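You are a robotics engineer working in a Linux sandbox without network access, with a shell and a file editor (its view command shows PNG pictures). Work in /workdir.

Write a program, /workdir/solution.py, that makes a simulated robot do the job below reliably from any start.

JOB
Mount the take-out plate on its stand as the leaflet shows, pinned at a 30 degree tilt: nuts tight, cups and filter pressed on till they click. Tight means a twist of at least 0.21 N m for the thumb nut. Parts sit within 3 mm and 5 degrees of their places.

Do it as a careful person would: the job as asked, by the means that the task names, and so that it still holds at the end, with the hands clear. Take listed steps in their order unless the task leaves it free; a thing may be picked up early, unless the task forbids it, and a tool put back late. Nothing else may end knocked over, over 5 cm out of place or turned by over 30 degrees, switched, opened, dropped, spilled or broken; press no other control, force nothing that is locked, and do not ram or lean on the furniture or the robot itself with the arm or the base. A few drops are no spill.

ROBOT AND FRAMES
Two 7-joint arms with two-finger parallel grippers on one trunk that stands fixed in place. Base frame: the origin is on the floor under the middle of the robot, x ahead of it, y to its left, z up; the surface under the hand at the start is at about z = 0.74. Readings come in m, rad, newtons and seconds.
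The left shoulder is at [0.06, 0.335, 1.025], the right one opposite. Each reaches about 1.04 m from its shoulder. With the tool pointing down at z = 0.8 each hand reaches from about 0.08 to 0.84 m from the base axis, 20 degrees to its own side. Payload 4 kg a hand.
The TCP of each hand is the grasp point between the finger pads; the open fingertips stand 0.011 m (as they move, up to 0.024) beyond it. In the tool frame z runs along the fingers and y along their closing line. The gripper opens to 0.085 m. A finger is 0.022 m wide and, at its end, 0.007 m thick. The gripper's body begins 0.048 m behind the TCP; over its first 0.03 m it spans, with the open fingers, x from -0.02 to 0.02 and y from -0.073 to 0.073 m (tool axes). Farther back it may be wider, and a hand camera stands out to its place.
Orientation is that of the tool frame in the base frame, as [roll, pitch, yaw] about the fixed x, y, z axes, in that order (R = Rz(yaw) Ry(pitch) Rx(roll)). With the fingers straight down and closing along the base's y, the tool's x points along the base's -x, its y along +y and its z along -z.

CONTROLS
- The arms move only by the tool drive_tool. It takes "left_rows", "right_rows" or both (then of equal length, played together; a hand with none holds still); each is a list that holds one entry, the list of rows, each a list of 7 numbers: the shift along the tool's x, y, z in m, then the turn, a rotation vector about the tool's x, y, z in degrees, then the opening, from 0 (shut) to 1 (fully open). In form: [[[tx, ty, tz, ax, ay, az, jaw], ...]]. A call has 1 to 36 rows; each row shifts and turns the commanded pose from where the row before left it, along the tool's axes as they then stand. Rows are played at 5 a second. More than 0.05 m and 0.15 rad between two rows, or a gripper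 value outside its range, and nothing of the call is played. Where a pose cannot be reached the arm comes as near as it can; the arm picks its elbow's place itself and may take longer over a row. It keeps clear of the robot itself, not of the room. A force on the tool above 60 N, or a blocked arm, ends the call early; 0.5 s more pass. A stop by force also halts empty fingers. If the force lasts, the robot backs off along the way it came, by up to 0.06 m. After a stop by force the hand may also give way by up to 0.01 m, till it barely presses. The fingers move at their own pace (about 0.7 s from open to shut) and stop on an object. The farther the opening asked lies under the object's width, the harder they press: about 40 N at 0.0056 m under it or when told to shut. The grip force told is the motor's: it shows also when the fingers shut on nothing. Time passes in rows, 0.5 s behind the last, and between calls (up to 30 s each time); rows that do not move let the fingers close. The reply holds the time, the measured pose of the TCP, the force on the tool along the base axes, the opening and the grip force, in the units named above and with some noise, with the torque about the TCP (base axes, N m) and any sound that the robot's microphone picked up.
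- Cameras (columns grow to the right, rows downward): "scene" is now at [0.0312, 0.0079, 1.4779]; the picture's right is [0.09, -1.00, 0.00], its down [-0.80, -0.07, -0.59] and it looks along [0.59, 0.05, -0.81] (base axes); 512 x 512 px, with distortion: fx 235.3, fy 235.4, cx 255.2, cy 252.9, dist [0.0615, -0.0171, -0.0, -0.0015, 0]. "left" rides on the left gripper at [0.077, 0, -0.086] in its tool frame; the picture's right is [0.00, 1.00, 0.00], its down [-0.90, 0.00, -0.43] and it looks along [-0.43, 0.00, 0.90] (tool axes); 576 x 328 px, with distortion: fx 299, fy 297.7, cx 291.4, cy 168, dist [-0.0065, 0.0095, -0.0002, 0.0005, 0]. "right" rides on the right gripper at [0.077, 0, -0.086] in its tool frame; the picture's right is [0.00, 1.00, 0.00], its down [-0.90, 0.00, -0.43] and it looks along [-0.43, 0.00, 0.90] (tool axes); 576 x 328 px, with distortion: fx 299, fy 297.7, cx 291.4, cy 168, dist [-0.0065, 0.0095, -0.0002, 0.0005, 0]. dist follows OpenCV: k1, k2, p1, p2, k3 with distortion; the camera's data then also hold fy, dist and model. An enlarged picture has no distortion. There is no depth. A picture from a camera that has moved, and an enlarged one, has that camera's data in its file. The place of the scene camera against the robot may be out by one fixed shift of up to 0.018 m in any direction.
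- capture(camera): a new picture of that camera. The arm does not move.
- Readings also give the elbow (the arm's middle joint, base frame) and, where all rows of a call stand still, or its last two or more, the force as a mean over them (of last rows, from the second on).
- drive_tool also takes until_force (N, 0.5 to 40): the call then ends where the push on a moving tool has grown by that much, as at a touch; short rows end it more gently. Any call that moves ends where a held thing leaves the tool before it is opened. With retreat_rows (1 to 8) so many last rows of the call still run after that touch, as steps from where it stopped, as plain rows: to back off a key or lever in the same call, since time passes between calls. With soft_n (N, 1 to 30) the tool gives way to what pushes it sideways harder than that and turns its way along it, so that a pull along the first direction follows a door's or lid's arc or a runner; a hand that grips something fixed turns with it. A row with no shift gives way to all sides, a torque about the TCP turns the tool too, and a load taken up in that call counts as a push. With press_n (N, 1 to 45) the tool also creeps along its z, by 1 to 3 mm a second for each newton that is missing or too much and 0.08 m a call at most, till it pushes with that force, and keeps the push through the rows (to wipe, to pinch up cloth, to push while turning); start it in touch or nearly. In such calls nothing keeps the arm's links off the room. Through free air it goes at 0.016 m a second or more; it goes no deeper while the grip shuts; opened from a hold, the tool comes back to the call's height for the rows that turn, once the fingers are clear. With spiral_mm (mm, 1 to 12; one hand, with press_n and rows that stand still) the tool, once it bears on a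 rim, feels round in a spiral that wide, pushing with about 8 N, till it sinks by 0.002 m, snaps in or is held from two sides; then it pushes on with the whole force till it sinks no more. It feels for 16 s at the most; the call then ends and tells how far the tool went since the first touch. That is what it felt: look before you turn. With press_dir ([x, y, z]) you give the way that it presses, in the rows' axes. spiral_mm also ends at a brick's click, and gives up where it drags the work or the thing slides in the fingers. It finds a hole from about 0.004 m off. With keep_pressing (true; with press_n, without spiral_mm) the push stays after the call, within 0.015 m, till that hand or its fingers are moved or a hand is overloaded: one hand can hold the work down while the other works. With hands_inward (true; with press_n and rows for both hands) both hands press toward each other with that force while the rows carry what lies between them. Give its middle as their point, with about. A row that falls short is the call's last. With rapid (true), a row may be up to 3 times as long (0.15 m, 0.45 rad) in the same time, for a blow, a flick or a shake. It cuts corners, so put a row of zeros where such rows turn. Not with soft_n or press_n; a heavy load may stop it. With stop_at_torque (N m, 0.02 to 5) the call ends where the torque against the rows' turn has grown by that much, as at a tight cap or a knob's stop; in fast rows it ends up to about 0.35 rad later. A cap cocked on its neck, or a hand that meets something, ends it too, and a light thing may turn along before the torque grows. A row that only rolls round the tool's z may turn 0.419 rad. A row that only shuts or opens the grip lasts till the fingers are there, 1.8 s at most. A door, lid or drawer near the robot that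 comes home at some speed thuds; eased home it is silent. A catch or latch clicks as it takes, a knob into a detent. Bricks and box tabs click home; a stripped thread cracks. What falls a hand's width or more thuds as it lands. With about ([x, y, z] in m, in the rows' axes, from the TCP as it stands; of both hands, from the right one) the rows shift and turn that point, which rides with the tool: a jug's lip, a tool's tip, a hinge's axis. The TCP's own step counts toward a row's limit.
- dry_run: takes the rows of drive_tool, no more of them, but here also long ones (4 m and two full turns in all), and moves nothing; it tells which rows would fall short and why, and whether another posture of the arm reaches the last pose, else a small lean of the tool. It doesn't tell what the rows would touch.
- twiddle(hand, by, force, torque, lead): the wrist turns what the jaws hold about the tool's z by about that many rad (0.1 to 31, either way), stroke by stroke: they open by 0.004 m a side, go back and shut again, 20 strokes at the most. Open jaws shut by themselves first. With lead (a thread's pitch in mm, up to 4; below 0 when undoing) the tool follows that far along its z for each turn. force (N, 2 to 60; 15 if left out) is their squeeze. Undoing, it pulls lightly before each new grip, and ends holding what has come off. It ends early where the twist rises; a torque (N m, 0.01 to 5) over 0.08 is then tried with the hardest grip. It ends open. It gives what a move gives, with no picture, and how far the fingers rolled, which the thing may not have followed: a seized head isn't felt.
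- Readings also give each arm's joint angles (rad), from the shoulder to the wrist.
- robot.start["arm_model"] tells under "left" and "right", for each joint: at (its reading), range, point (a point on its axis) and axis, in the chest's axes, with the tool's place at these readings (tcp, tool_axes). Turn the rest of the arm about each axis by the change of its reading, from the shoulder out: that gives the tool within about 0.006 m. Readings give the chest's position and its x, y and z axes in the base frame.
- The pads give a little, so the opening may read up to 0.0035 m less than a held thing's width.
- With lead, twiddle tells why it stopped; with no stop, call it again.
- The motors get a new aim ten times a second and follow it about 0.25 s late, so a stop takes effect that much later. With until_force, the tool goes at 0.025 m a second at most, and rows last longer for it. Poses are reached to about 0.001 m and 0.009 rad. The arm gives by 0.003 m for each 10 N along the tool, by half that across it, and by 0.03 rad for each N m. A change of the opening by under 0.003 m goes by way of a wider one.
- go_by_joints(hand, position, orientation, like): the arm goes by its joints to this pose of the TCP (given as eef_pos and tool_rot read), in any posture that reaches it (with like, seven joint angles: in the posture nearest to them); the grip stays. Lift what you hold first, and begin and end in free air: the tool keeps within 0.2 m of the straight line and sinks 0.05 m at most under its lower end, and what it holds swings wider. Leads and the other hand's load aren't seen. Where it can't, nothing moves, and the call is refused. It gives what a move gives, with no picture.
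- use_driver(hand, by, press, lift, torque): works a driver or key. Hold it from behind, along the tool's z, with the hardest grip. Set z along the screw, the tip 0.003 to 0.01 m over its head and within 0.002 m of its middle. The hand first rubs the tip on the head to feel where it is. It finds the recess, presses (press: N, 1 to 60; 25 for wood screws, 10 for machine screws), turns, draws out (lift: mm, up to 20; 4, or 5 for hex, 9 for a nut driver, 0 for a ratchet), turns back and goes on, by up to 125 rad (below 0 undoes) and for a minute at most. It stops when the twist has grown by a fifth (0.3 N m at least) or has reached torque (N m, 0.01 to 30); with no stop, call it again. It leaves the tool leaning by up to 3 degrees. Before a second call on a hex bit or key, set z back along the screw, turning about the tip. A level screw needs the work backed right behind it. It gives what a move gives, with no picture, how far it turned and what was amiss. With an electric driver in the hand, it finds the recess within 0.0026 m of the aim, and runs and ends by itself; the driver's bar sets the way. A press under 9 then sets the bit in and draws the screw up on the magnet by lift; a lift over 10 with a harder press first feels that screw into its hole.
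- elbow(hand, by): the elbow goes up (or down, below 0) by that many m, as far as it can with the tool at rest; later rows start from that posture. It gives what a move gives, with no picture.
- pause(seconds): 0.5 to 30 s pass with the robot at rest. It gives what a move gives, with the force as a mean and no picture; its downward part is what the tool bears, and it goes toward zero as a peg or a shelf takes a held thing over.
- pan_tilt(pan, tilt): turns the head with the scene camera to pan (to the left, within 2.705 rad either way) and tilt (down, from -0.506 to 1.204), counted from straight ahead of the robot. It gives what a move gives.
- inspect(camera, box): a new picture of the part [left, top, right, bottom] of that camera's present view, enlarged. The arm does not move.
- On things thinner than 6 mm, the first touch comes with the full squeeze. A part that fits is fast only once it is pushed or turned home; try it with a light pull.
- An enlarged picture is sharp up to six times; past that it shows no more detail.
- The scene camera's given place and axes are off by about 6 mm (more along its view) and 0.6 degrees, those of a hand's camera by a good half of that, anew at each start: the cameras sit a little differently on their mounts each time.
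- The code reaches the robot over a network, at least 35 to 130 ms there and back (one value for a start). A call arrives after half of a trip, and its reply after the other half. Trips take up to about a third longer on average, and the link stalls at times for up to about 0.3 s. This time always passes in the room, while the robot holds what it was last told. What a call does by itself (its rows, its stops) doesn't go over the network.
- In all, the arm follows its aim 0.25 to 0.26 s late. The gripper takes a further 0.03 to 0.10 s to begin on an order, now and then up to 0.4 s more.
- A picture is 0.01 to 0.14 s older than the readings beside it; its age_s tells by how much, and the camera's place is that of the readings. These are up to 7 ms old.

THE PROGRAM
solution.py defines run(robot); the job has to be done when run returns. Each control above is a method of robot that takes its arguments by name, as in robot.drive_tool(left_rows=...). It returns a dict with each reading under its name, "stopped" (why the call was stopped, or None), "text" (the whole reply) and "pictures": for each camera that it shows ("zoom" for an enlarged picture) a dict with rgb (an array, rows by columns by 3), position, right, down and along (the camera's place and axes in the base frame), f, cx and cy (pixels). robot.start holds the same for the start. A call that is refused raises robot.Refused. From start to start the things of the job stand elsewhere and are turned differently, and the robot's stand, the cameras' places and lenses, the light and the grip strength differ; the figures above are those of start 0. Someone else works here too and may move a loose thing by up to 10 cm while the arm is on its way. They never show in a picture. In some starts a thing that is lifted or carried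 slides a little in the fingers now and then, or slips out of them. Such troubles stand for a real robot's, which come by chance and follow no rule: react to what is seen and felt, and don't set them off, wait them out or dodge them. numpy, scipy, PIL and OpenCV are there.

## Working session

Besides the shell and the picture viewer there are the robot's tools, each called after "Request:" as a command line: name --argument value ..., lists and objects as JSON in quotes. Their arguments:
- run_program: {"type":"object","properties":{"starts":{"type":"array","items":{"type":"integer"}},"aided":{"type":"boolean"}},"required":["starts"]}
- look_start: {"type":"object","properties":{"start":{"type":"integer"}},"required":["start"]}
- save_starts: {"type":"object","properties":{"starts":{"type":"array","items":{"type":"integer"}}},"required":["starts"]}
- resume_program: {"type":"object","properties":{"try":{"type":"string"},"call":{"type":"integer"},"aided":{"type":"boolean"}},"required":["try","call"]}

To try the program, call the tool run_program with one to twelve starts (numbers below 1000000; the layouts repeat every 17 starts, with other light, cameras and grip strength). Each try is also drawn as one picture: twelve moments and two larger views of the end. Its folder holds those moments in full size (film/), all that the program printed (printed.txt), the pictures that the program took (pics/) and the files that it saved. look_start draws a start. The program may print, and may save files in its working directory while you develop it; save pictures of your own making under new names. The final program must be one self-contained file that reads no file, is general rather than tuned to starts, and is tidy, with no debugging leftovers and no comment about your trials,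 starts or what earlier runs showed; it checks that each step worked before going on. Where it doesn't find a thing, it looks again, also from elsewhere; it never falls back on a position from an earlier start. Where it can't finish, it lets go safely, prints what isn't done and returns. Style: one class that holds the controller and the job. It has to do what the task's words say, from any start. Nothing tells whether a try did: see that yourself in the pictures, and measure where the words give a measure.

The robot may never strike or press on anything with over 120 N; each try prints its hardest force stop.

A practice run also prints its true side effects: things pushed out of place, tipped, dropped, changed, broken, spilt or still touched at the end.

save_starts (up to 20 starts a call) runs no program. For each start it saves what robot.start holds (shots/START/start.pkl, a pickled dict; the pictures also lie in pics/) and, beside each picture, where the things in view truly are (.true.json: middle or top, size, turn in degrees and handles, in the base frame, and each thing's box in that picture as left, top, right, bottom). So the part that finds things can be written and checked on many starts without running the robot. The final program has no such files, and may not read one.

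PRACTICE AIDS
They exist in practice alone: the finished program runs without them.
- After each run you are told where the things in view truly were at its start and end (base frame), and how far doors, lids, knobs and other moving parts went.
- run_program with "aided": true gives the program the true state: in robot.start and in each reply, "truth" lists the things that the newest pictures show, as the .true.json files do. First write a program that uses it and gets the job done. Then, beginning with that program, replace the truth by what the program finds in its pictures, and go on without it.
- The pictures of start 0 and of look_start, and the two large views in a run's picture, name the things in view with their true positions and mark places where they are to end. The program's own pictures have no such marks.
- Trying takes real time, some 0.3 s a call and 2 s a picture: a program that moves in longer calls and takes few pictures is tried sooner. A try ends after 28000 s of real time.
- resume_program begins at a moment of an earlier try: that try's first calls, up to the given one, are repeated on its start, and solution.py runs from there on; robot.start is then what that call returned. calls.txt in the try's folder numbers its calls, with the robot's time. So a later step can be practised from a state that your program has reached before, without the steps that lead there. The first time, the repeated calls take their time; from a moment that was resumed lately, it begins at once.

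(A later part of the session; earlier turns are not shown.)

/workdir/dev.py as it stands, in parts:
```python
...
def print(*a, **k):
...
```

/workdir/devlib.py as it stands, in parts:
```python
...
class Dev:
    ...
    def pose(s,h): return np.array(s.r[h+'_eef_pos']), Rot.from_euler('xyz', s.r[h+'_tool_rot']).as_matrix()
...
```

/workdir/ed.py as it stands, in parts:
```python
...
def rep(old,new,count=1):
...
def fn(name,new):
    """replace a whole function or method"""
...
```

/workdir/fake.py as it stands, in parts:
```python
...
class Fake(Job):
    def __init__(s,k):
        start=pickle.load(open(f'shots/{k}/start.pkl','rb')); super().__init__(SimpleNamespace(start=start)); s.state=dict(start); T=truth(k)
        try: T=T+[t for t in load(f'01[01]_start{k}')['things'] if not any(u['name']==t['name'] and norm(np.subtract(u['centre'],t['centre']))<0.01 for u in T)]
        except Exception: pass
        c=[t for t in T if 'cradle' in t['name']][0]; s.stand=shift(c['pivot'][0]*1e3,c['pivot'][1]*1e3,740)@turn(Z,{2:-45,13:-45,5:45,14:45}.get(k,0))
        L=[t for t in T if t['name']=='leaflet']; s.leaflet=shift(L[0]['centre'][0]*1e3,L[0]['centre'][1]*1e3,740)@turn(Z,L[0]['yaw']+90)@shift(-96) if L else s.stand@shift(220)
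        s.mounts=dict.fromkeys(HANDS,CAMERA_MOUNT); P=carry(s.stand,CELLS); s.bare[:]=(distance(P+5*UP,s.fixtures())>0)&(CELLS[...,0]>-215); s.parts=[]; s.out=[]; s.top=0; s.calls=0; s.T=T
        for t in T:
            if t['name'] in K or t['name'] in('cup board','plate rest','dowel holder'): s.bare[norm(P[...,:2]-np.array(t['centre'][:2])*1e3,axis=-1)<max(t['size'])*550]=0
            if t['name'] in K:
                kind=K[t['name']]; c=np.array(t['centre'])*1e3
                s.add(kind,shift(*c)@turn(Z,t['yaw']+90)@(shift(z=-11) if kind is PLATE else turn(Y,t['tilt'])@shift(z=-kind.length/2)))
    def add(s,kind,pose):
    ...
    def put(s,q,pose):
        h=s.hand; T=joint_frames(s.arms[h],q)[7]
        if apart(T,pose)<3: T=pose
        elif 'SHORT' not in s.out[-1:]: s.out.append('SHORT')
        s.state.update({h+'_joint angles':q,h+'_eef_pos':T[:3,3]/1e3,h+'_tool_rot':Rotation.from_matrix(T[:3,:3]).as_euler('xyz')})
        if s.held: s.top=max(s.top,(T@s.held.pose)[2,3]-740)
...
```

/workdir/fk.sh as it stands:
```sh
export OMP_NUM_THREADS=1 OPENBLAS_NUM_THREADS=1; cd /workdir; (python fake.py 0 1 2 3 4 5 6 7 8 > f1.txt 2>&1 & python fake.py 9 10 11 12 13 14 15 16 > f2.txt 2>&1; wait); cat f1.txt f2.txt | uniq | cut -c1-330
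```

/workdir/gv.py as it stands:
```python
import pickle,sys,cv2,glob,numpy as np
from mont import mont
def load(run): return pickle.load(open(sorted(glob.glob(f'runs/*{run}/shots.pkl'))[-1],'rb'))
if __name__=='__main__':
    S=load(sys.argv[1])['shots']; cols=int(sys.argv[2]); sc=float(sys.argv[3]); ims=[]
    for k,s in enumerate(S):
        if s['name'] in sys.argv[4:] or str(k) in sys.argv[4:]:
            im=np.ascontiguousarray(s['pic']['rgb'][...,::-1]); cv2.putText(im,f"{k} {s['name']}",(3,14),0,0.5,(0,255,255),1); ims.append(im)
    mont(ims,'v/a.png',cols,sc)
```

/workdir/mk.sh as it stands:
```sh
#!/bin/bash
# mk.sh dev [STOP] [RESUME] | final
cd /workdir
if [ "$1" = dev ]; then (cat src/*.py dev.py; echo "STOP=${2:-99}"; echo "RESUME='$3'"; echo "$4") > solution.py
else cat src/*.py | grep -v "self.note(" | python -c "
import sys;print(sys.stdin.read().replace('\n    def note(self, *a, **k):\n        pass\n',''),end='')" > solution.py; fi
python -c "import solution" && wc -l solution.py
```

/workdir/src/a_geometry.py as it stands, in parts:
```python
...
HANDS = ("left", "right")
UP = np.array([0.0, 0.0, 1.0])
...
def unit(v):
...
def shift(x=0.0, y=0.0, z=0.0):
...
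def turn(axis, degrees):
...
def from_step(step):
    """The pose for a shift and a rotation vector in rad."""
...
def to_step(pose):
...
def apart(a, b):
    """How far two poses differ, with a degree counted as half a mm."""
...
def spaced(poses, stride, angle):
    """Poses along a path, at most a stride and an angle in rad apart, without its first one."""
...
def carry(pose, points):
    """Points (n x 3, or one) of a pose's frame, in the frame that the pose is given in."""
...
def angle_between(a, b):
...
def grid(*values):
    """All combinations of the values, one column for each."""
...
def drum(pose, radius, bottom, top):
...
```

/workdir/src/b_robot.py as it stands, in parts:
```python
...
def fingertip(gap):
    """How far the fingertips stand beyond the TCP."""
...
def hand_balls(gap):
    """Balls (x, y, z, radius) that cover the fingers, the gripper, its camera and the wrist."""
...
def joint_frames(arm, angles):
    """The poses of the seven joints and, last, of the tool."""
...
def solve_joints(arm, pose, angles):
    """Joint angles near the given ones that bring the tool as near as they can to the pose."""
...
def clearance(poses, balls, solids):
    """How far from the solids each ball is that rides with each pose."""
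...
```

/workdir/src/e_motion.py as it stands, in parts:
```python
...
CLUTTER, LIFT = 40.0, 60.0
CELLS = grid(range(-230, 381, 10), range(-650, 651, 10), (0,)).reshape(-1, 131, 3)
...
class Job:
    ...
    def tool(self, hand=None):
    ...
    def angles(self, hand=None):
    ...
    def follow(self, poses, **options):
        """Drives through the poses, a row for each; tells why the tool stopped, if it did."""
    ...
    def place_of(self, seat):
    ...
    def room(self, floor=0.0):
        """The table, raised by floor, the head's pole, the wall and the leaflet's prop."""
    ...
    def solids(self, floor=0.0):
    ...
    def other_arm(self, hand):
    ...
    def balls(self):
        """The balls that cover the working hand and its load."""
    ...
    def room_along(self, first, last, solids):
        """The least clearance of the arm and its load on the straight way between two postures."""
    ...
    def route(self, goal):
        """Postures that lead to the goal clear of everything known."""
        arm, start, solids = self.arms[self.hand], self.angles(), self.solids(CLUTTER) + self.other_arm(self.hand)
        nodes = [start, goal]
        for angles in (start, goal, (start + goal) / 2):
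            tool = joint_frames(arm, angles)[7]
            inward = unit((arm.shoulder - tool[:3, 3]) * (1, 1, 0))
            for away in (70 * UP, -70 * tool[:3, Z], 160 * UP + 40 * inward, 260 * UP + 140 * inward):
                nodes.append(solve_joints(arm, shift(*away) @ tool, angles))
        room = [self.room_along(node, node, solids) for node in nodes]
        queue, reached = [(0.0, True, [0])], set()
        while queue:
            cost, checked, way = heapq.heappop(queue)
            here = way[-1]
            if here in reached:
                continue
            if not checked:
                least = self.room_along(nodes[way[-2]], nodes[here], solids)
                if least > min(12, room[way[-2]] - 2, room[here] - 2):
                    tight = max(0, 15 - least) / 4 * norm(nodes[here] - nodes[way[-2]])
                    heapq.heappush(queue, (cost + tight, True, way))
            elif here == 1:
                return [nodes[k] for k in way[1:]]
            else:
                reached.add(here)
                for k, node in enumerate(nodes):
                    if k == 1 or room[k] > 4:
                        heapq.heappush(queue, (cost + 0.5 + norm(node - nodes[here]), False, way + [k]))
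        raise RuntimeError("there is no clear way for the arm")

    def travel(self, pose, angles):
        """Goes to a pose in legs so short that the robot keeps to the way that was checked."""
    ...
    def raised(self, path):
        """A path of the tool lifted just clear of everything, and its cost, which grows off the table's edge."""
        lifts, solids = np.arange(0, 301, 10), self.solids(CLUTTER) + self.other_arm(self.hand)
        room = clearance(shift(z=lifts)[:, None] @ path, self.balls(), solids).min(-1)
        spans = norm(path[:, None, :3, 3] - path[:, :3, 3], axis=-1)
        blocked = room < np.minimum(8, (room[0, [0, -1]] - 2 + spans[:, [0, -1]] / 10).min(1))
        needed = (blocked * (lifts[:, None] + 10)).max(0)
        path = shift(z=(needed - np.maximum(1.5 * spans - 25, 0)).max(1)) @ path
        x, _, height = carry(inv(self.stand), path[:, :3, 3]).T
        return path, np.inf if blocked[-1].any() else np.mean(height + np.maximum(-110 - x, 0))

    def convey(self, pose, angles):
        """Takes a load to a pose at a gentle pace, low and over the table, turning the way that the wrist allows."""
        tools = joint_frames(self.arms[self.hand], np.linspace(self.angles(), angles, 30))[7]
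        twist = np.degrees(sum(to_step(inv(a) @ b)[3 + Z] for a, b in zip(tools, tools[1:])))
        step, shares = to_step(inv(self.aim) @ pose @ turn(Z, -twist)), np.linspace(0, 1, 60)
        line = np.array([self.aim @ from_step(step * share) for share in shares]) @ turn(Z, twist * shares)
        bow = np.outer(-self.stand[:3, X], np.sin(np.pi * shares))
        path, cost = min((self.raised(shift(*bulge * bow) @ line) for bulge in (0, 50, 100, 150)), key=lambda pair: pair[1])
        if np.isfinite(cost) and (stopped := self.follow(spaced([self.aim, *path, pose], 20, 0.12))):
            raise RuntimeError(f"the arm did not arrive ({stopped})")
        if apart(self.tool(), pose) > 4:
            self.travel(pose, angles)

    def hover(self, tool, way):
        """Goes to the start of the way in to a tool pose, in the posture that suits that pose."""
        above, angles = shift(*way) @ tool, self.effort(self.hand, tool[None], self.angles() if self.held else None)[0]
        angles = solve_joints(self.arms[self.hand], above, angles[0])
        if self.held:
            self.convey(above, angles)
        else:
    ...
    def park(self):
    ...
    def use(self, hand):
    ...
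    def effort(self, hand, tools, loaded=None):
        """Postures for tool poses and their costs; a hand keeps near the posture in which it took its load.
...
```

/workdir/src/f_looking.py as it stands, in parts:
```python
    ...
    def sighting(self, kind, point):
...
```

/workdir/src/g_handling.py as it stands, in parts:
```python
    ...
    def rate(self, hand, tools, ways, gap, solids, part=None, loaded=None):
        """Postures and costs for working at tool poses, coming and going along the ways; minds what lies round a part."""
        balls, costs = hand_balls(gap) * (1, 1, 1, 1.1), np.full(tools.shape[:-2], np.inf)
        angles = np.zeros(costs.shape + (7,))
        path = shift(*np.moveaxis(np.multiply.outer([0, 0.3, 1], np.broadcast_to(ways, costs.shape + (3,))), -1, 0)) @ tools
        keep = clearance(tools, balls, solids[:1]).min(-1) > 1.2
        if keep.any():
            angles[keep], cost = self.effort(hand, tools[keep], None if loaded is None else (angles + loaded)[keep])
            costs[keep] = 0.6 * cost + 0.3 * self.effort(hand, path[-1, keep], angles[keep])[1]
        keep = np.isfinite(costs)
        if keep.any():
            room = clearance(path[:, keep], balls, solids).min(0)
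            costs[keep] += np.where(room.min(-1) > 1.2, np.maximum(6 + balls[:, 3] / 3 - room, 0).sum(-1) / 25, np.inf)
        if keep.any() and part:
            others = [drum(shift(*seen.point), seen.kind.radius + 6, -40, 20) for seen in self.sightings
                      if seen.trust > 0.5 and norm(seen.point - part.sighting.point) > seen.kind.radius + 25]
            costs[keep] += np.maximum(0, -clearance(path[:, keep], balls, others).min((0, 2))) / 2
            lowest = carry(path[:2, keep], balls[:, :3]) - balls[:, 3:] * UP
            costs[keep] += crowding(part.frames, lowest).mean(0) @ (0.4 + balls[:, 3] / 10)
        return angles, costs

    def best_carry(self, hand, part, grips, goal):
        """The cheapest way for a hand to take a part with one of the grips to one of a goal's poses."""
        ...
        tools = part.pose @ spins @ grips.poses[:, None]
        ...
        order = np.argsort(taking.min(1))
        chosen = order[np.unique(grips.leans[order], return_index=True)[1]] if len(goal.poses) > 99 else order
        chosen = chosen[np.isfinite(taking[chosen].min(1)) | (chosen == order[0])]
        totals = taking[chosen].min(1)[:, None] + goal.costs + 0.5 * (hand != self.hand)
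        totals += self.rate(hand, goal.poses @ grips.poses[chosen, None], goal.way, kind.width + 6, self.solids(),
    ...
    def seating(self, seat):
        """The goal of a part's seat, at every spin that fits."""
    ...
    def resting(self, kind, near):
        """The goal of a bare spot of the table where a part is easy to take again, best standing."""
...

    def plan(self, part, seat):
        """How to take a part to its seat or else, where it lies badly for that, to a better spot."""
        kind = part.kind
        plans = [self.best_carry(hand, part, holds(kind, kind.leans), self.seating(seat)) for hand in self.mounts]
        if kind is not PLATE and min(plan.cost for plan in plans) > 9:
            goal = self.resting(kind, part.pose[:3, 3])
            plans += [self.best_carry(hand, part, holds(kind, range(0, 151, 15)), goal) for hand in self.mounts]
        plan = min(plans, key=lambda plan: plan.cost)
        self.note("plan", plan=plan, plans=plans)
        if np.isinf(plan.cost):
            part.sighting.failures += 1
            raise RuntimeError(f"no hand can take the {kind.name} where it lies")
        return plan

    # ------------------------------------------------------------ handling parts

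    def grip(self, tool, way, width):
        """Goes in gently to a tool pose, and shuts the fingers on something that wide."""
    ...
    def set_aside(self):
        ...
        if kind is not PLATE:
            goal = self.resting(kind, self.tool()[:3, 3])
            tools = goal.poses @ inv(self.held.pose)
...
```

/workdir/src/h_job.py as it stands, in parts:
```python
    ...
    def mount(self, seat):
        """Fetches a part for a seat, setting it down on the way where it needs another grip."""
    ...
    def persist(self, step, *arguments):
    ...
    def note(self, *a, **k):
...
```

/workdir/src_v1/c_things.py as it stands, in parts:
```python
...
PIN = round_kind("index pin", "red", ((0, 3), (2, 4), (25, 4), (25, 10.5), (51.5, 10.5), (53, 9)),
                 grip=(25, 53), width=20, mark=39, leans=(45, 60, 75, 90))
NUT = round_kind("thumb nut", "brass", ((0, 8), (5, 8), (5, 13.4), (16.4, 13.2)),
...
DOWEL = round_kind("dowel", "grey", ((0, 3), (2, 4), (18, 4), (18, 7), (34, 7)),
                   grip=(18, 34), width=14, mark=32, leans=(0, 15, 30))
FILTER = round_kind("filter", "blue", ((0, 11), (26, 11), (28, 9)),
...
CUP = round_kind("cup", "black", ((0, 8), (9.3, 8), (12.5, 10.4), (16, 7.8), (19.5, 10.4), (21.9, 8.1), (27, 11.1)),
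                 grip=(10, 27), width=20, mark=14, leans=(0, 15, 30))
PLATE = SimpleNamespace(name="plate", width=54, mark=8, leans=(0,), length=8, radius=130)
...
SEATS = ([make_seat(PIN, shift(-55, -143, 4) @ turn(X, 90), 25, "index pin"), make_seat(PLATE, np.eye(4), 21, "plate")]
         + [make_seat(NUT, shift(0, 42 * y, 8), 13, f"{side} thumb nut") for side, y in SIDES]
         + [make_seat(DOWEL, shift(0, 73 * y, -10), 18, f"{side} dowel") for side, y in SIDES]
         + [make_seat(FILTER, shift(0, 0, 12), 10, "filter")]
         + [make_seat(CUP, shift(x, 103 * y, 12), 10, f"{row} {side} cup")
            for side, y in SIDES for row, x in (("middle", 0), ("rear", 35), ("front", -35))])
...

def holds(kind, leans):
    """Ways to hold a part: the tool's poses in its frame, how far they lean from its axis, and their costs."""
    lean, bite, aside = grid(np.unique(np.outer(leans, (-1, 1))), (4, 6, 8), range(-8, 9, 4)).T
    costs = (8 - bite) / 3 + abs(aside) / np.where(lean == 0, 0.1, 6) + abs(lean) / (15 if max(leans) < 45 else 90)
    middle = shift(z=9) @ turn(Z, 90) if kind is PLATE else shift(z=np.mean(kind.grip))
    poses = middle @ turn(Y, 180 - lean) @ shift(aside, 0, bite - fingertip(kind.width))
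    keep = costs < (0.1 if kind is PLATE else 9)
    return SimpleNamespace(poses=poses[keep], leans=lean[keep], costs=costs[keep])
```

```bash
cd /workdir && python - <<'E'
from ed import *
fn('convey','''
    def convey(self, pose, angles):
        """Takes a load to a pose at a gentle pace, low and over the table, turning the way that the wrist allows."""
        tools = joint_frames(self.arms[self.hand], np.linspace(self.angles(), angles, 30))[7]
        twist = np.degrees(sum(to_step(inv(a) @ b)[3 + Z] for a, b in zip(tools, tools[1:])))
        step, shares = to_step(inv(self.aim) @ pose @ turn(Z, -twist)), np.linspace(0, 1, 60)
        path = np.array([self.aim @ from_step(step * share) for share in shares]) @ turn(Z, twist * shares)
        options = []
        for detour in (0, 40, 80):
            corners = np.array([self.aim[:3, 3], pose[:3, 3] - detour * self.stand[:3, X], pose[:3, 3]])
            ends = np.cumsum([0, *norm(np.diff(corners, axis=0), axis=1)])
            path[:, :3, 3] = np.transpose([np.interp(shares * ends[-1], ends, values) for values in corners.T])
            options.append(self.raised(path))
        path, cost = min(options, key=lambda pair: pair[1])
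        if np.isfinite(cost) and (stopped := self.follow(spaced([self.aim, *path, pose], 20, 0.12))):
            raise RuntimeError(f"the arm did not arrive ({stopped})")
        if apart(self.tool(), pose) > 4:
            self.travel(pose, angles)
''')
rep('''        """A path of the tool lifted just clear of everything, and its cost, which grows off the table's edge."""''','''        """A path of the tool lifted just clear of everything, and its cost: high, long or near the table's edge is bad."""''')
rep('''np.mean(height + np.maximum(-110 - x, 0))''','''np.mean(height + np.maximum(-110 - x, 0)) + np.trace(spans, 1) / 10''')
s=open('fake.py').read()
s=s.replace("""        c=[t for t in T if 'cradle' in t['name']][0]; s.stand=shift(c['pivot'][0]*1e3,c['pivot'][1]*1e3,740)@turn(Z,{2:-45,13:-45,5:45,14:45}.get(k,0))""","""        c=([t for t in T if 'cradle' in t['name']]+[dict(pivot=pickle.load(open('runs/013_start5/state4.pkl','rb'))['stand'][:3,3]/1e3)])[0]; s.stand=shift(c['pivot'][0]*1e3,c['pivot'][1]*1e3,740)@turn(Z,{2:-45,13:-45,5:45,14:45}.get(k,0))""")
s=s.replace("elif 'SHORT' not in s.out[-1:]: s.out.append('SHORT')","elif not ''.join(s.out[-1:]).startswith('SHORT'): s.out.append(f'SHORT{apart(T,pose):.0f}{q}'.replace('  ',' '))")
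open('fake.py','w').write(s)
E
cat > t_x.py <<'E'
from fake import *
for k in (10,11):
    j=Fake(k); j.tilt=30
    for h in HANDS: j.use(h); j.park()
    j.done=SEATS[:10]
    j.add(CUP,j.stand@shift(-120,250,10)@turn(Y,90))
    for p in j.parts:
        if p.kind is CUP and p.pose[2,2]<0.5:
            print(k,carry(inv(j.stand),p.pose[:3,3]),p.pose[:3,2],carry(inv(j.stand),j.leaflet[:3,3]))
            goal=j.resting(CUP,p.pose[:3,3]); o=[]
            for lean in range(30,166,15):
                q=j.best_carry('left',p,holds(CUP,[lean,]),goal); o.append(f'{lean}:{q.cost:.0f}{"U" if q.target[2,2]>.5 else "L"}')
            print('   ',*o)
E
python t_x.py; python fake.py 2 3 14
```

```text
10 [-120.  250.   10.] [1. 0. 0.] [210.  24.   0.]
    30:infU 45:infU 60:18L 75:16L 90:15L 105:17L 120:infU 135:infU 150:infU 165:infU
10 [ 83.5 493.2  10. ] [ 0.6 -0.8  0. ] [210.  24.   0.]
    30:infU 45:infU 60:infU 75:15L 90:14L 105:16L 120:17L 135:17L 150:16L 165:infU
11 [-120.  250.   10.] [1. 0. 0.] [236.7 -19.3   0. ]
    30:infU 45:infU 60:17L 75:16L 90:15L 105:17L 120:infU 135:infU 150:infU 165:infU
11 [191.6 319.   10. ] [-0.9  0.5  0. ] [236.7 -19.3   0. ]
    30:12U 45:16L 60:16L 75:15L 90:15L 105:infU 120:infU 135:infU 150:infU 165:infU
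11 [-45.  329.   26.5] [-0.  0. -1.] [236.7 -19.3   0. ]
    30:infU 45:infU 60:infU 75:infU 90:infU 105:infU 120:infU 135:infU 150:infU 165:infU
2 pin:r4/75^70 pla:r3/0^199 nut:r3/0^149 nut:r4/0^151 dow:r5/0^137 dow:r6/0^137 fil:r3/15^150 cup:r1/0^224 cup:r2/15^192 cup:r6/30^167 cup:r3/15^153 cup:r3/15^216 cup:r3/15^167 195 calls 27s
3 pin:l4/90^70 pla:l3/0^210 nut:r3/0^149 nut:r2/0^149 dow:r4/0^139 dow:r4/0^139 fil:r3/15^150 cup:l3/0^172 cup:l2/15^154 cup:l2/15^167 cup:l1/0^213 cup:l1/0^227 cup:l1/0^202 199 calls 29s
14 pin:l5/75^70 pla:l3/0^205 nut:l9/60R,l3/0^149 nut:l8/15R,l3/0^149 dow:l6/15^146 dow:l4/0^137 fil:l5/30^150 cup:l2/0^150 cup:l2/15^132 cup:l2/15^167 cup:l1/0^150 cup:l2/0^162 cup:l1/0^227 223 calls 29s
```

```bash
cd /workdir && python - <<'E'
from ed import *
fn('holds','''
def holds(kind, leans):
    """Ways to hold a part: the tool's poses in its frame, how far they lean from its axis, and their costs."""
    tip = fingertip(kind.width)
    if kind is PLATE:
        poses = shift(z=tip + np.array([0, 2.5])) @ turn(Z, 90) @ turn(Y, 180)
        return SimpleNamespace(poses=poses, leans=np.zeros(2), costs=np.array([0, 4]))
    lean, bite, aside = grid(np.unique(np.outer(leans, (-1, 1))), range(-2, 9, 2), range(-9, 10, 3)).T
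    poses = shift(z=np.mean(kind.grip)) @ turn(Y, 180 - lean) @ shift(aside, 0, bite - tip)
    x, _, z = np.moveaxis(carry(inv(poses), np.linspace(*kind.grip, 20)[:, None] * UP), -1, 0)
    clasped = np.clip(np.minimum(11 - abs(x), tip - z) / 6, 0, 1).mean(1) * np.ptp(kind.grip)
    costs = np.maximum(min(np.ptp(kind.grip), 18) - 3 - clasped, 0) / 3 + abs(aside) / 9 + abs(abs(lean) - kind.leans[0]) / 20
    keep = (clasped > 5.5) & ((lean != 0) | (aside == 0))
    return SimpleNamespace(poses=poses[keep], leans=lean[keep], costs=costs[keep])
''')
rep("leans=(45, 60, 75, 90))","leans=(75, 90, 60, 45))")
rep("leans=(0, 15, 30)","leans=(0, 15, 30, 45, 60)",3)
rep('''        chosen = order[np.unique(grips.leans[order], return_index=True)[1]] if len(goal.poses) > 99 else order
        chosen = chosen[np.isfinite(taking[chosen].min(1)) | (chosen == order[0])]
''','''        chosen = order[:max(np.isfinite(taking).any(1).sum(), 1)]
        if not goal.final:
            suits = clearance(goal.poses[:3] @ grips.poses[chosen, None], hand_balls(kind.width), self.room()[:1]).min(-1) > 2.5
            chosen = chosen[np.unique(np.c_[grips.leans[chosen], suits], axis=0, return_index=True)[1]]
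''')
fn('resting','''
    def resting(self, seat, near):
        """The goal of a bare spot of the table where a seat's part is easy to take again, best standing."""
        kind, cells = seat.kind, CELLS[::3, ::3].reshape(-1, 3)
        elbow_room = 10 * cv2.distanceTransform(np.pad(self.bare, 1), cv2.DIST_L2, 5)[1:-1:3, 1:-1:3].ravel()
        points, elbow_room = carry(self.stand, cells[elbow_room > 35]), elbow_room[elbow_room > 35]
        tools = shift(*points.T)[:, None] @ turn(Z, np.arange(0, 360, 90)) @ shift(z=35) @ turn(Y, 180)
        costs = np.min([self.rate(hand, tools, LIFT * UP, 50, self.solids())[1] for hand in self.mounts], axis=(0, 2))
        costs += (norm(points - near, axis=1) + norm(points - self.stand[:3, 3], axis=1)) / 400
        costs += np.maximum(0, 80 - elbow_room) / 15
        best = np.argsort(costs)[:15]
        lying = shift(z=kind.width / 2) @ turn(Y, 90) @ turn(Z, [0, 180]) @ shift(z=-kind.mark)
        poses = shift(*points[best].T)[:, None, None] @ turn(Z, np.arange(0, 360, 30))[:, None] @ [np.eye(4), *lying]
        costs = costs[best, None, None] + (np.inf if kind is PIN else 4, 10, 10)
        costs = costs + angle_between(poses[..., :3, Z], self.place_of(seat)[:3, Z]) / 30
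        return SimpleNamespace(poses=poses.reshape(-1, 4, 4), costs=costs.ravel(), way=LIFT * UP, final=False)
''')
fn('plan','''
    def plan(self, part, seat):
        """How to take a part to its seat or else, where it lies badly for that, to a better spot."""
        kind, plans = part.kind, []
        for leans, direct, fair in ((kind.leans[:2], True, 4.5), (kind.leans[2:], True, 11), (range(0, 166, 15), False, 0)):
            if leans and (direct or kind is not PLATE):
                goal = self.seating(seat) if direct else self.resting(seat, part.pose[:3, 3])
                plans += [self.best_carry(hand, part, holds(kind, leans), goal) for hand in self.mounts]
            plan = min(plans, key=lambda plan: plan.cost)
            if plan.cost < fair + self.attempt / 2:
                break
        self.note("plan", plan=plan, plans=plans)
        if np.isinf(plan.cost):
            part.sighting.failures += 1
            raise RuntimeError(f"no hand can take the {kind.name} where it lies")
        return plan
''')
rep("goal = self.resting(kind, self.tool()[:3, 3])","goal = self.resting(next(seat for seat in SEATS if seat.kind is kind), self.tool()[:3, 3])")
rep("np.mean(height + np.maximum(-110 - x, 0)) + np.trace(spans, 1) / 10","height.max() + np.mean(height + np.maximum(-110 - x, 0)) + np.trace(spans, 1) / 20")
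rep("for detour in (0, 40, 80):","for detour in (0, 30, 60, 90):")
E
./fk.sh
```

```text
0 pin:r3/75^70 pla:l3/0^149 nut:r2/0^149 nut:r1/0^149 dow:r3/0^139 dow:r3/0^138 fil:r1/0^150 cup:l2/0^186 cup:l8/60^132 cup:l2/15^167 cup:l1/0^210 cup:l8/45^233 cup:l1/0^217 207 calls 24s
1 pin:r3/75^70 pla:l3/0^149 nut:r2/0^149 nut:r2/0^149 dow:r3/0^137 dow:r3/0^140 fil:r1/0^150 cup:l2/0^223 cup:l2/0^132 cup:l2/15^180 cup:l1/0^150 cup:l1/0^206 cup:l1/0^210 206 calls 26s
2 pin:r3/75^70 pla:r3/0^149 nut:r2/0^149 nut:r3/0^149 dow:r4/0^137 dow:r5/0^137 fil:r2/15^150 cup:r2/0^224 cup:r2/15^192 cup:r6/30^167 cup:r3/15^153 cup:r3/15^216 cup:r3/15^167 194 calls 25s
3 pin:l3/90^70 pla:l3/0^206 nut:r3/0^149 nut:r2/0^149 dow:r3/0^139 dow:r4/0^139 fil:r2/15^150 cup:l3/15^169 cup:l2/15^142 cup:l2/15^167 cup:l1/0^213 cup:l1/0^227 cup:l1/0^201 198 calls 27s
4 pin:r3/75^70 pla:r3/0^149 nut:r2/0^149 nut:r9/15R,r2/0^153 dow:r4/0^137 dow:r4/0^137 fil:r1/0^150 cup:l2/15^177 cup:l2/15^135 cup:l2/15^178 cup:l1/0^170 cup:l2/15^154 cup:l1/0^215 212 calls 29s
5 pin:l3/75^70 pla:l4/0,SHORT3[-0.3 0.3 0.8 2.4 -0.5 0.4 -1.2]^149 nut:l11/30R,l3/0^149 nut:l2/0^149 dow:l5/0^137 dow:l3/0^137 fil:l2/15^150 cup:l2/15^150 cup:l4/30^204 cup:l2/15^219 cup:l1/0^192 cup:l2/0^219 cup:l1/0^201 214 calls 30s
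6 pin:r3/75^70 pla:l3/0^149 nut:r2/0^149 nut:r2/0^149 dow:r3/0^139 dow:r4/0^137 fil:r2/15^150 cup:l2/0^223 cup:l2/15^203 cup:l2/15^167 cup:l1/0^228 cup:l1/0^186 cup:l1/0^222 205 calls 28s
7 pin:l3/75^70 pla:l2/0^209 nut:r2/0^149 nut:r11/15R,r1/0^149 dow:r4/15^137 dow:r3/0^140 fil:r1/0^150 cup:l2/0^219 cup:l2/15^196 cup:l7/30^219 cup:l1/0^216 cup:l2/15^158 cup:l1/0^217 216 calls 28s
8 pin:l3/75^70 pla:r4/0^149 nut:r3/0^149 nut:l2/0^149 dow:l4/0^137 dow:r5/0^137 fil:r2/0^150 cup:r2/15^150 cup:r2/15^148 cup:r2/15^216 cup:r2/15^162 cup:l3/15^162 cup:l2/0^218 202 calls 27s
9 pin:r3/75^70 pla:l3/0^211 nut:r2/0^149 nut:r1/0^149 dow:r4/0^137 dow:r3/0^141 fil:r1/0^150 cup:l2/15^157 cup:l2/15^155 cup:l2/15^167 cup:l1/0^200 cup:l2/15^149 cup:l1/0^220 205 calls 26s
10 pin:r3/75^70 pla:l3/0^149 nut:r2/0^149 nut:r2/0^149 dow:r3/0^138 dow:r3/0^137 fil:r1/0^150 cup:r2/15^152 cup:l2/0^171 cup:l2/15^168 cup:l1/0^217 cup:l20/90R,l7/30,SHORT7[-0.2 0.9 -0.2 2.4 -0.4 -1.2 -0.2]^132 cup:l1/0^220 223 calls 28s
Setback: no hand can take the cup where it lies.
11 pin:l3/75^71 pla:l2/0^149 nut:r2/0^149 nut:r1/0^149 dow:r3/0^137 dow:r3/0^137 fil:r1/0^150 cup:l2/0^151 cup:l2/0^160 cup:l7/30^208 cup:FAIL^0 cup:FAIL^0 cup:FAIL^0 196 calls 48s
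12 pin:r3/75^70 pla:l3/0^149 nut:r2/0^149 nut:r9/15R,r2/0^153 dow:r4/0^144 dow:r4/0^137 fil:r1/0^150 cup:l2/0^194 cup:l2/15^210 cup:l2/15^167 cup:l1/0^226 cup:l14/60R,l2/0^160 cup:l7/60^227 234 calls 32s
13 pin:r3/75^70 pla:r3/0^149 nut:r2/0^149 nut:r10/15R,r2/0^149 dow:r3/0^137 dow:r5/0^147 fil:r2/0^150 cup:r2/0^221 cup:r2/15^132 cup:r7/30^197 cup:r3/15^150 cup:r3/30^149 cup:r2/15^167 206 calls 29s
14 pin:l3/75^70 pla:l3/0^207 nut:l12/45R,l2/0^149 nut:l9/15R,l2/0^149 dow:l5/15^138 dow:l3/0^137 fil:l4/30^150 cup:l2/0^150 cup:l2/15^132 cup:l2/15^167 cup:l1/0^150 cup:l2/0^162 cup:l1/0^224 223 calls 33s
15 pin:r3/75^70 pla:l3/0^149 nut:r2/0^149 nut:r2/0^149 dow:r3/0^138 dow:r3/0^142 fil:r1/0^150 cup:l2/0^172 cup:l1/0^132 cup:l2/15^167 cup:l1/0^150 cup:l1/0^204 cup:l1/0^167 206 calls 26s
16 pin:r3/75^70 pla:l2/0^149 nut:r2/0^149 nut:r1/0^149 dow:r3/0^138 dow:r3/0^139 fil:r1/0^150 cup:l20/90R,l8/45^218 cup:l3/15^222 cup:l2/15^167 cup:l1/0^223 cup:l3/30^141 cup:l1/0^178 218 calls 27s
```

```bash
cd /workdir && python - <<'E'
from ed import *
rep('''        options = []
        for detour in (0, 30, 60, 90):
            corners = np.array([self.aim[:3, 3], pose[:3, 3] - detour * self.stand[:3, X], pose[:3, 3]])
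''','''        first, last = carry(inv(self.stand), path[[0, -1], :3, 3])
        beside, options = 195 + self.held.kind.radius, []
        for lane in ((), (-60,), (-90,), (-120,)):
            detour = grid(lane, np.clip([first[Y], last[Y]], -beside, beside), [min(first[Z], last[Z])])
            corners = carry(self.stand, [first, *detour, last])
''')
E
cat > t_x.py <<'E'
from fake import *
j=Fake(11); j.tilt=30
for h in HANDS: j.use(h); j.park()
j.done=SEATS[:10]
p=[p for p in j.parts if p.pose[2,2]<-0.5][0]; p.pose=shift(z=0.5)@p.pose
g=holds(CUP,range(90,181,15)); goal=j.resting(SEATS[-1],p.pose[:3,3])
c=clearance(p.pose@g.poses,hand_balls(30)*(1,1,1,1.1),j.room()[:1]).min(-1); d=clearance(goal.poses[1:3]@g.poses[:,None],hand_balls(26)*(1,1,1,1.1),j.room()[:1]).min(-1).max(-1)
for l in np.unique(g.leans):
    k=np.flatnonzero(g.leans==l); k=k[np.argmax(np.minimum(c,d)[k])]; print(l,c[k].round(1),d[k].round(1),g.costs[k].round(1),end=' | ')
E
python t_x.py
```

```text
-180.0 7.1 -61.0 12.1 | -165.0 0.8 -16.7 11.4 | -150.0 0.3 2.2 10.4 | -135.0 -0.3 1.0 9.1 | -120.0 -21.2 -1.5 9.6 | -105.0 -57.9 1.3 8.5 | -90.0 -91.2 6.3 8.3 | 90.0 -59.5 6.3 8.3 | 105.0 -15.4 1.3 8.5 | 120.0 0.9 1.5 8.8 | 135.0 -0.3 1.0 9.1 | 150.0 -4.7 -24.3 10.5 | 165.0 0.8 -59.3 11.4 | 180.0 7.1 -61.0 12.1 | 
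```

```bash
cd /workdir && python - <<'E'
from ed import *
rep('''    costs = np.maximum(min(np.ptp(kind.grip), 18) - 3 - clasped, 0) / 3 + abs(aside) / 9 + abs(abs(lean) - kind.leans[0]) / 20
    keep = (clasped > 5.5) & ((lean != 0) | (aside == 0))
''','''    costs = np.maximum(min(np.ptp(kind.grip), 18) - 3 - clasped, 0) / 3 + 1.5 * np.maximum(6 - clasped, 0)
    costs += abs(aside) / 9 + abs(abs(lean) - kind.leans[0]) / 20
    keep = (clasped > 3) & ((lean != 0) | (aside == 0))
''')
rep("range(-2, 9, 2), range(-9, 10, 3)","range(-4, 9, 2), range(-9, 10, 3)")
E
./fk.sh | sed -e 's/cup://g' -e 's/nut:r[123]\/0^149 //g' -e 's/dow:r[34]\/0^1[34]. //g'
```

```text
Setback: there is no clear way for the arm.
0 pin:r3/75^70 pla:l3/0^149 fil:r1/0^150 l2/0^186 l8/60^132 FAIL^0 FAIL^0 FAIL^0 FAIL^0 149 calls 26s
1 pin:r3/75^70 pla:l3/0^149 fil:r1/0^150 l2/0^150 l2/0^132 l2/15^167 l1/0^150 l1/0^132 l1/0^167 206 calls 30s
2 pin:r3/75^70 pla:r3/0^149 nut:r2/0,SHORT4[-1.1 0.3 -0.2 2.4 0.3 0.2 -1.4]^149 nut:r3/0,SHORT27[-1.  0.3 -0.2 2.4 0.4 0.1 2. ]^149 dow:r4/0,SHORT20[-1.  0.2 -0.2 2.4 0.3 0.2 0.1]^137 dow:r5/0,SHORT14[-1.3 0.3 -0.5 2.4 0.8 0.2 -1.1]^137 fil:r2/15^150 r2/0^160 r2/15^192 r6/30^167 r3/15^153 r3/15^132 r3/15,
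3 pin:l3/90^70 pla:l3/0^203 fil:r2/15^150 l3/15^150 l2/15^132 l2/15^167 l1/0^150 l1/0^132 l1/0^167 198 calls 29s
4 pin:r3/75^70 pla:r3/0,SHORT31[ 1.1 1.4 0.  0.1 -0.  1.7 0.4]^149 nut:r9/15R,r2/0^149 fil:r1/0^150 l2/15^177 l2/15^132 l2/15^167 l1/0^150 l2/15^132 l1/0^167 213 calls 32s
5 pin:l3/75^70 pla:l4/0,SHORT7[ 0.  0.3 0.6 2.4 -0.3 0.3 -1.8]^202 nut:l11/30R,l3/0^149 nut:l2/0^149 dow:l5/0,SHORT24[ 0.5 0.4 0.6 2.4 0.9 0.1 -0.2]^137 dow:l3/0^137 fil:l2/15^150 l2/15^174 l4/30^199 l2/15^167 l1/0^150 l2/0^132 l1/0^167 213 calls 33s
6 pin:r3/75^70 pla:l3/0^149 fil:r2/15^150 l2/0^150 l2/15^132 l2/15^167 l1/0^150 l1/0^132 l1/0^167 203 calls 30s
7 pin:l3/75^70 pla:l2/0^203 nut:r11/15R,r1/0^149 dow:r4/15^137 fil:r1/0^150 l2/0^150 l2/15^132 l7/30,SHORT14[-0.  0.6 0.2 2.4 0.4 -0.7 0.2]^167 l1/0^150 l2/15^132 l1/0^167 216 calls 30s
8 pin:l3/75^70 pla:r4/0^149 nut:r3/0,SHORT8[ 0.5 0.3 0.3 2.4 -0.2 0.3 -1.6]^149 nut:l2/0^149 dow:l4/0^137 dow:r5/0,SHORT7[-0.7 0.3 -0.8 2.4 0.6 0.4 -0.2]^137 fil:r2/0,SHORT12[ 0.5 0.3 -0.1 2.4 0.2 0.3 -1.5]^150 r2/15^150 r2/15^132 r2/15^167 r2/15^150 l3/15^132 l2/0,SHORT17[ 0.1 0.3 -0.1 2.4 0.2 0.3 1.3]^1
9 pin:r3/75^70 pla:l3/0^210 fil:r1/0^150 l2/15^157 l2/15^171 l2/15^167 l1/0^150 l2/15^132 l1/0^167 206 calls 31s
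10 pin:r3/75^70 pla:l3/0^149 fil:r1/0^150 r2/15^150 l2/0^171 l2/15^167 l1/0^150 l20/90R,l7/30,SHORT16[-0.2 0.9 -0.2 2.4 -0.4 -1.3 -0.2]^132 l1/0^167 224 calls 31s
11 pin:l3/75^70 pla:l2/0^149 fil:r1/0^150 l2/0^151 l2/0^132 l7/30^167 l31/150R,l8/30,SHORT14[-1.  0.8 -0.1 2.4 1.3 -0.9 1.2]^150 l1/0^132 l1/0^167 218 calls 33s
12 pin:r3/75^70 pla:l3/0^149 nut:r7/0^149 fil:r1/0^150 l2/0^194 l2/15^132 l2/15^167 l1/0^150 l14/60R,l2/0^132 l7/60^167 223 calls 31s
13 pin:r3/75^70 pla:r3/0^149 nut:r3/0,SHORT11[-0.8 0.3 0.3 2.4 -0.4 0.3 -2. ]^149 nut:r10/15R,r2/0,SHORT3[-0.9 0.3 -0.1 2.4 0.3 0.2 -2.2]^149 dow:r5/0^141 fil:r2/0^150 r2/0^150 r2/15^132 r7/30^167 r3/15^150 r3/30^132 r2/15^167 206 calls 31s
14 pin:l3/75^70 pla:l3/0^203 nut:l12/45R,l2/0^149 nut:l9/15R,l2/0^149 dow:l5/15^137 dow:l3/0^137 fil:l4/30^150 l2/0,SHORT24[-0.4 0.3 0.1 2.4 0.6 0.1 -0.3]^150 l2/15^132 l2/15^167 l1/0^150 l2/0,SHORT8[-0.3 0.3 0.2 2.4 0.2 0.2 -1.3]^132 l1/0^167 224 calls 36s
15 pin:r3/75^70 pla:l3/0^149 fil:r1/0^150 l2/0^172 l1/0^132 l2/15^167 l1/0^150 l1/0^132 l1/0^167 206 calls 28s
16 pin:r3/75^70 pla:l2/0^149 fil:r1/0^150 l20/90R,l8/45^150 l3/15^132 l2/15^167 l1/0^150 l3/30^132 l1/0^167 220 calls 30s
```

```bash
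cd /workdir && python - <<'E'
from ed import *
fn('raised','''
    def raised(self, path):
        """A tool's path lifted just clear of everything, and its cost: high, awkward or near the table's edge is bad."""
        lifts, solids = np.arange(0, 301, 10), self.solids(CLUTTER) + self.other_arm(self.hand)
        solids += [drum(shift(*arm.shoulder), 100, -400, 100) for arm in self.arms.values()]
        room = clearance(shift(z=lifts)[:, None] @ path, self.balls(), solids).min(-1)
        spans = norm(path[:, None, :3, 3] - path[:, :3, 3], axis=-1)
        blocked = room < np.minimum(8, (room[0, [0, -1]] - 2 + spans[:, [0, -1]] / 10).min(1))
        needed = (blocked * (lifts[:, None] + 10)).max(0)
        path = shift(z=(needed - np.maximum(1.5 * spans - 25, 0)).max(1)) @ path
        x, _, height = carry(inv(self.stand), path[:, :3, 3]).T
        strain = min(self.effort(self.hand, path)[1].max(), 20)
        cost = height.max() + np.mean(height + np.maximum(-110 - x, 0)) + np.trace(spans, 1) / 20 + 20 * strain
        return path, np.inf if blocked[-1].any() else cost
''')
E
cat > t_x.py <<'E'
from fake import *
j=Fake(0)
for h in HANDS: j.use(h); j.park()
j.persist(j.tilt_cradle)
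route=j.route
def r(goal):
    try: return route(goal)
    except RuntimeError:
        S=j.solids(CLUTTER)+j.other_arm(j.hand); print(j.hand,j.angles(),goal,carry(inv(j.stand),j.tool()[:3,3]),j.tool()[:3,2],j.room_along(j.angles(),j.angles(),S),j.room_along(goal,goal,S))
        for name,q in (('start',j.angles()),('goal',goal)):
            tool=joint_frames(j.arms[j.hand],q)[7]; inward = unit((j.arms[j.hand].shoulder - tool[:3, 3]) * (1, 1, 0)); print(carry(inv(j.stand),tool[:3,3]))
            for away in (70 * UP, -70 * tool[:3, Z], 160 * UP + 40 * inward, 260 * UP + 140 * inward):
                n=solve_joints(j.arms[j.hand], shift(*away) @ tool, q); print(name,n,round(j.room_along(q,n,S)))
        raise
j.route=r
for seat in SEATS: j.mount(seat)
E
python t_x.py 2>&1 | grep -v "^  " | tail -20
```

```text
left [1.8 1.5 1.3 1.7 0.1 0.7 0.9] [0.2 1.1 0.  0.7 0.1 1.1 0.9] [-86.9  90.6 150.7] [ 0.8  0.6 -0.1] -127.49852 47.52667236328125
[-86.9  90.6 150.7]
start [1.8 1.4 1.3 1.8 0.2 0.7 1. ] -127
start [1.9 1.5 1.3 1.7 0.1 0.9 0.9] -127
start [1.9 1.2 1.5 1.9 0.3 0.8 1.1] -127
start [2.2 1.1 1.7 2.  0.4 0.9 1.2] -130
[191.6 224.  115.8]
goal [ 0.2  1.  -0.   0.6  0.1  1.3  0.9] 48
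goal [ 0.2  1.  -0.   0.7  0.1  1.3  0.9] 48
goal [ 0.2  0.9 -0.   0.6  0.1  1.4  0.9] 48
goal [ 0.2  0.6 -0.   0.9  0.1  1.5  0.9] 48
Traceback (most recent call last):
RuntimeError: there is no clear way for the arm
```

```bash
cd /workdir && python - <<'E'
from ed import *
rep('''        keep = clearance(tools, balls, solids[:1]).min(-1) > 1.2
''','''        slant = angle_between(tools[..., :3, Z], -UP)
        keep = (clearance(tools, balls, solids[:1]).min(-1) > 1.2) & (slant < 65)
''')
rep('''            costs[keep] = 0.6 * cost + 0.3 * self.effort(hand, path[-1, keep], angles[keep])[1]
''','''            costs[keep] = 0.6 * cost + 0.3 * self.effort(hand, path[-1, keep], angles[keep])[1] + (slant[keep] / 60) ** 4
''')
rep('''                nodes.append(solve_joints(arm, shift(*away) @ tool, angles))
''','''                nodes.append(solve_joints(arm, shift(*away + 15 * self.attempt * self.dice.normal(size=3)) @ tool, angles))
''')
rep("if k == 1 or room[k] > 4:","if k == 1 or room[k] > min(4, room[here]):")
E
./fk.sh | sed -e 's/cup://g' -e 's/nut:.[123]\/0^149 //g' -e 's/dow:.[345]\/0^1[34]. //g' -e 's/[lr][123]\/\(0\|15\)^1[3-7]. //g'
```

```text
0 pin:r3/75^70 pla:fil:l2/0^186 l10/45^132 l9/45^228 206 calls 27s
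1 pin:r3/75^70 pla:fil:207 calls 29s
2 pin:r3/75^70 pla:r3/0^212 fil:r2/15^192 r6/30^167 195 calls 28s
3 pin:l3/90^70 pla:l3/0^203 fil:198 calls 30s
4 pin:r3/75^70 pla:r3/0^211 nut:r9/15R,fil:213 calls 33s
5 pin:l3/75^70 pla:l4/0^212 nut:l11/30R,fil:l4/30^199 l2/0^201 214 calls 32s
6 pin:r3/75^70 pla:fil:203 calls 30s
7 pin:l3/75^70 pla:l2/0^203 nut:r11/15R,dow:r5/15^137 fil:l8/30^219 217 calls 31s
8 pin:l3/75^70 pla:r4/0^149 dow:r5/0,SHORT7[-0.7 0.3 -0.8 2.4 0.6 0.4 -0.2]^137 fil:l2/0^200 204 calls 28s
9 pin:r3/75^70 pla:l3/0^210 fil:206 calls 28s
10 pin:r3/75^70 pla:fil:l20/90R,l9/30,SHORT16[-0.2 0.9 -0.2 2.4 -0.4 -1.3 -0.2]^132 224 calls 31s
11 pin:l4/75^70 pla:fil:l8/30^167 l32/150R,l9/45^150 217 calls 32s
12 pin:r3/75^70 pla:nut:r7/0^149 fil:l2/0^194 l15/60R,l7/60^167 222 calls 31s
13 pin:r3/75^70 pla:nut:r10/15R,fil:r7/60^167 r3/30^132 205 calls 33s
14 pin:l3/75^70 pla:l3/0^203 nut:l13/45R,nut:l9/15R,dow:l5/15^137 fil:l4/30^150 l2/0^212 223 calls 34s
15 pin:r3/75^70 pla:fil:206 calls 28s
16 pin:r3/75^70 pla:fil:l20/90R,l9/45^150 l3/30^132 219 calls 30s
```

```bash
cd /workdir && ./mk.sh dev
```

```text
1594 solution.py
```

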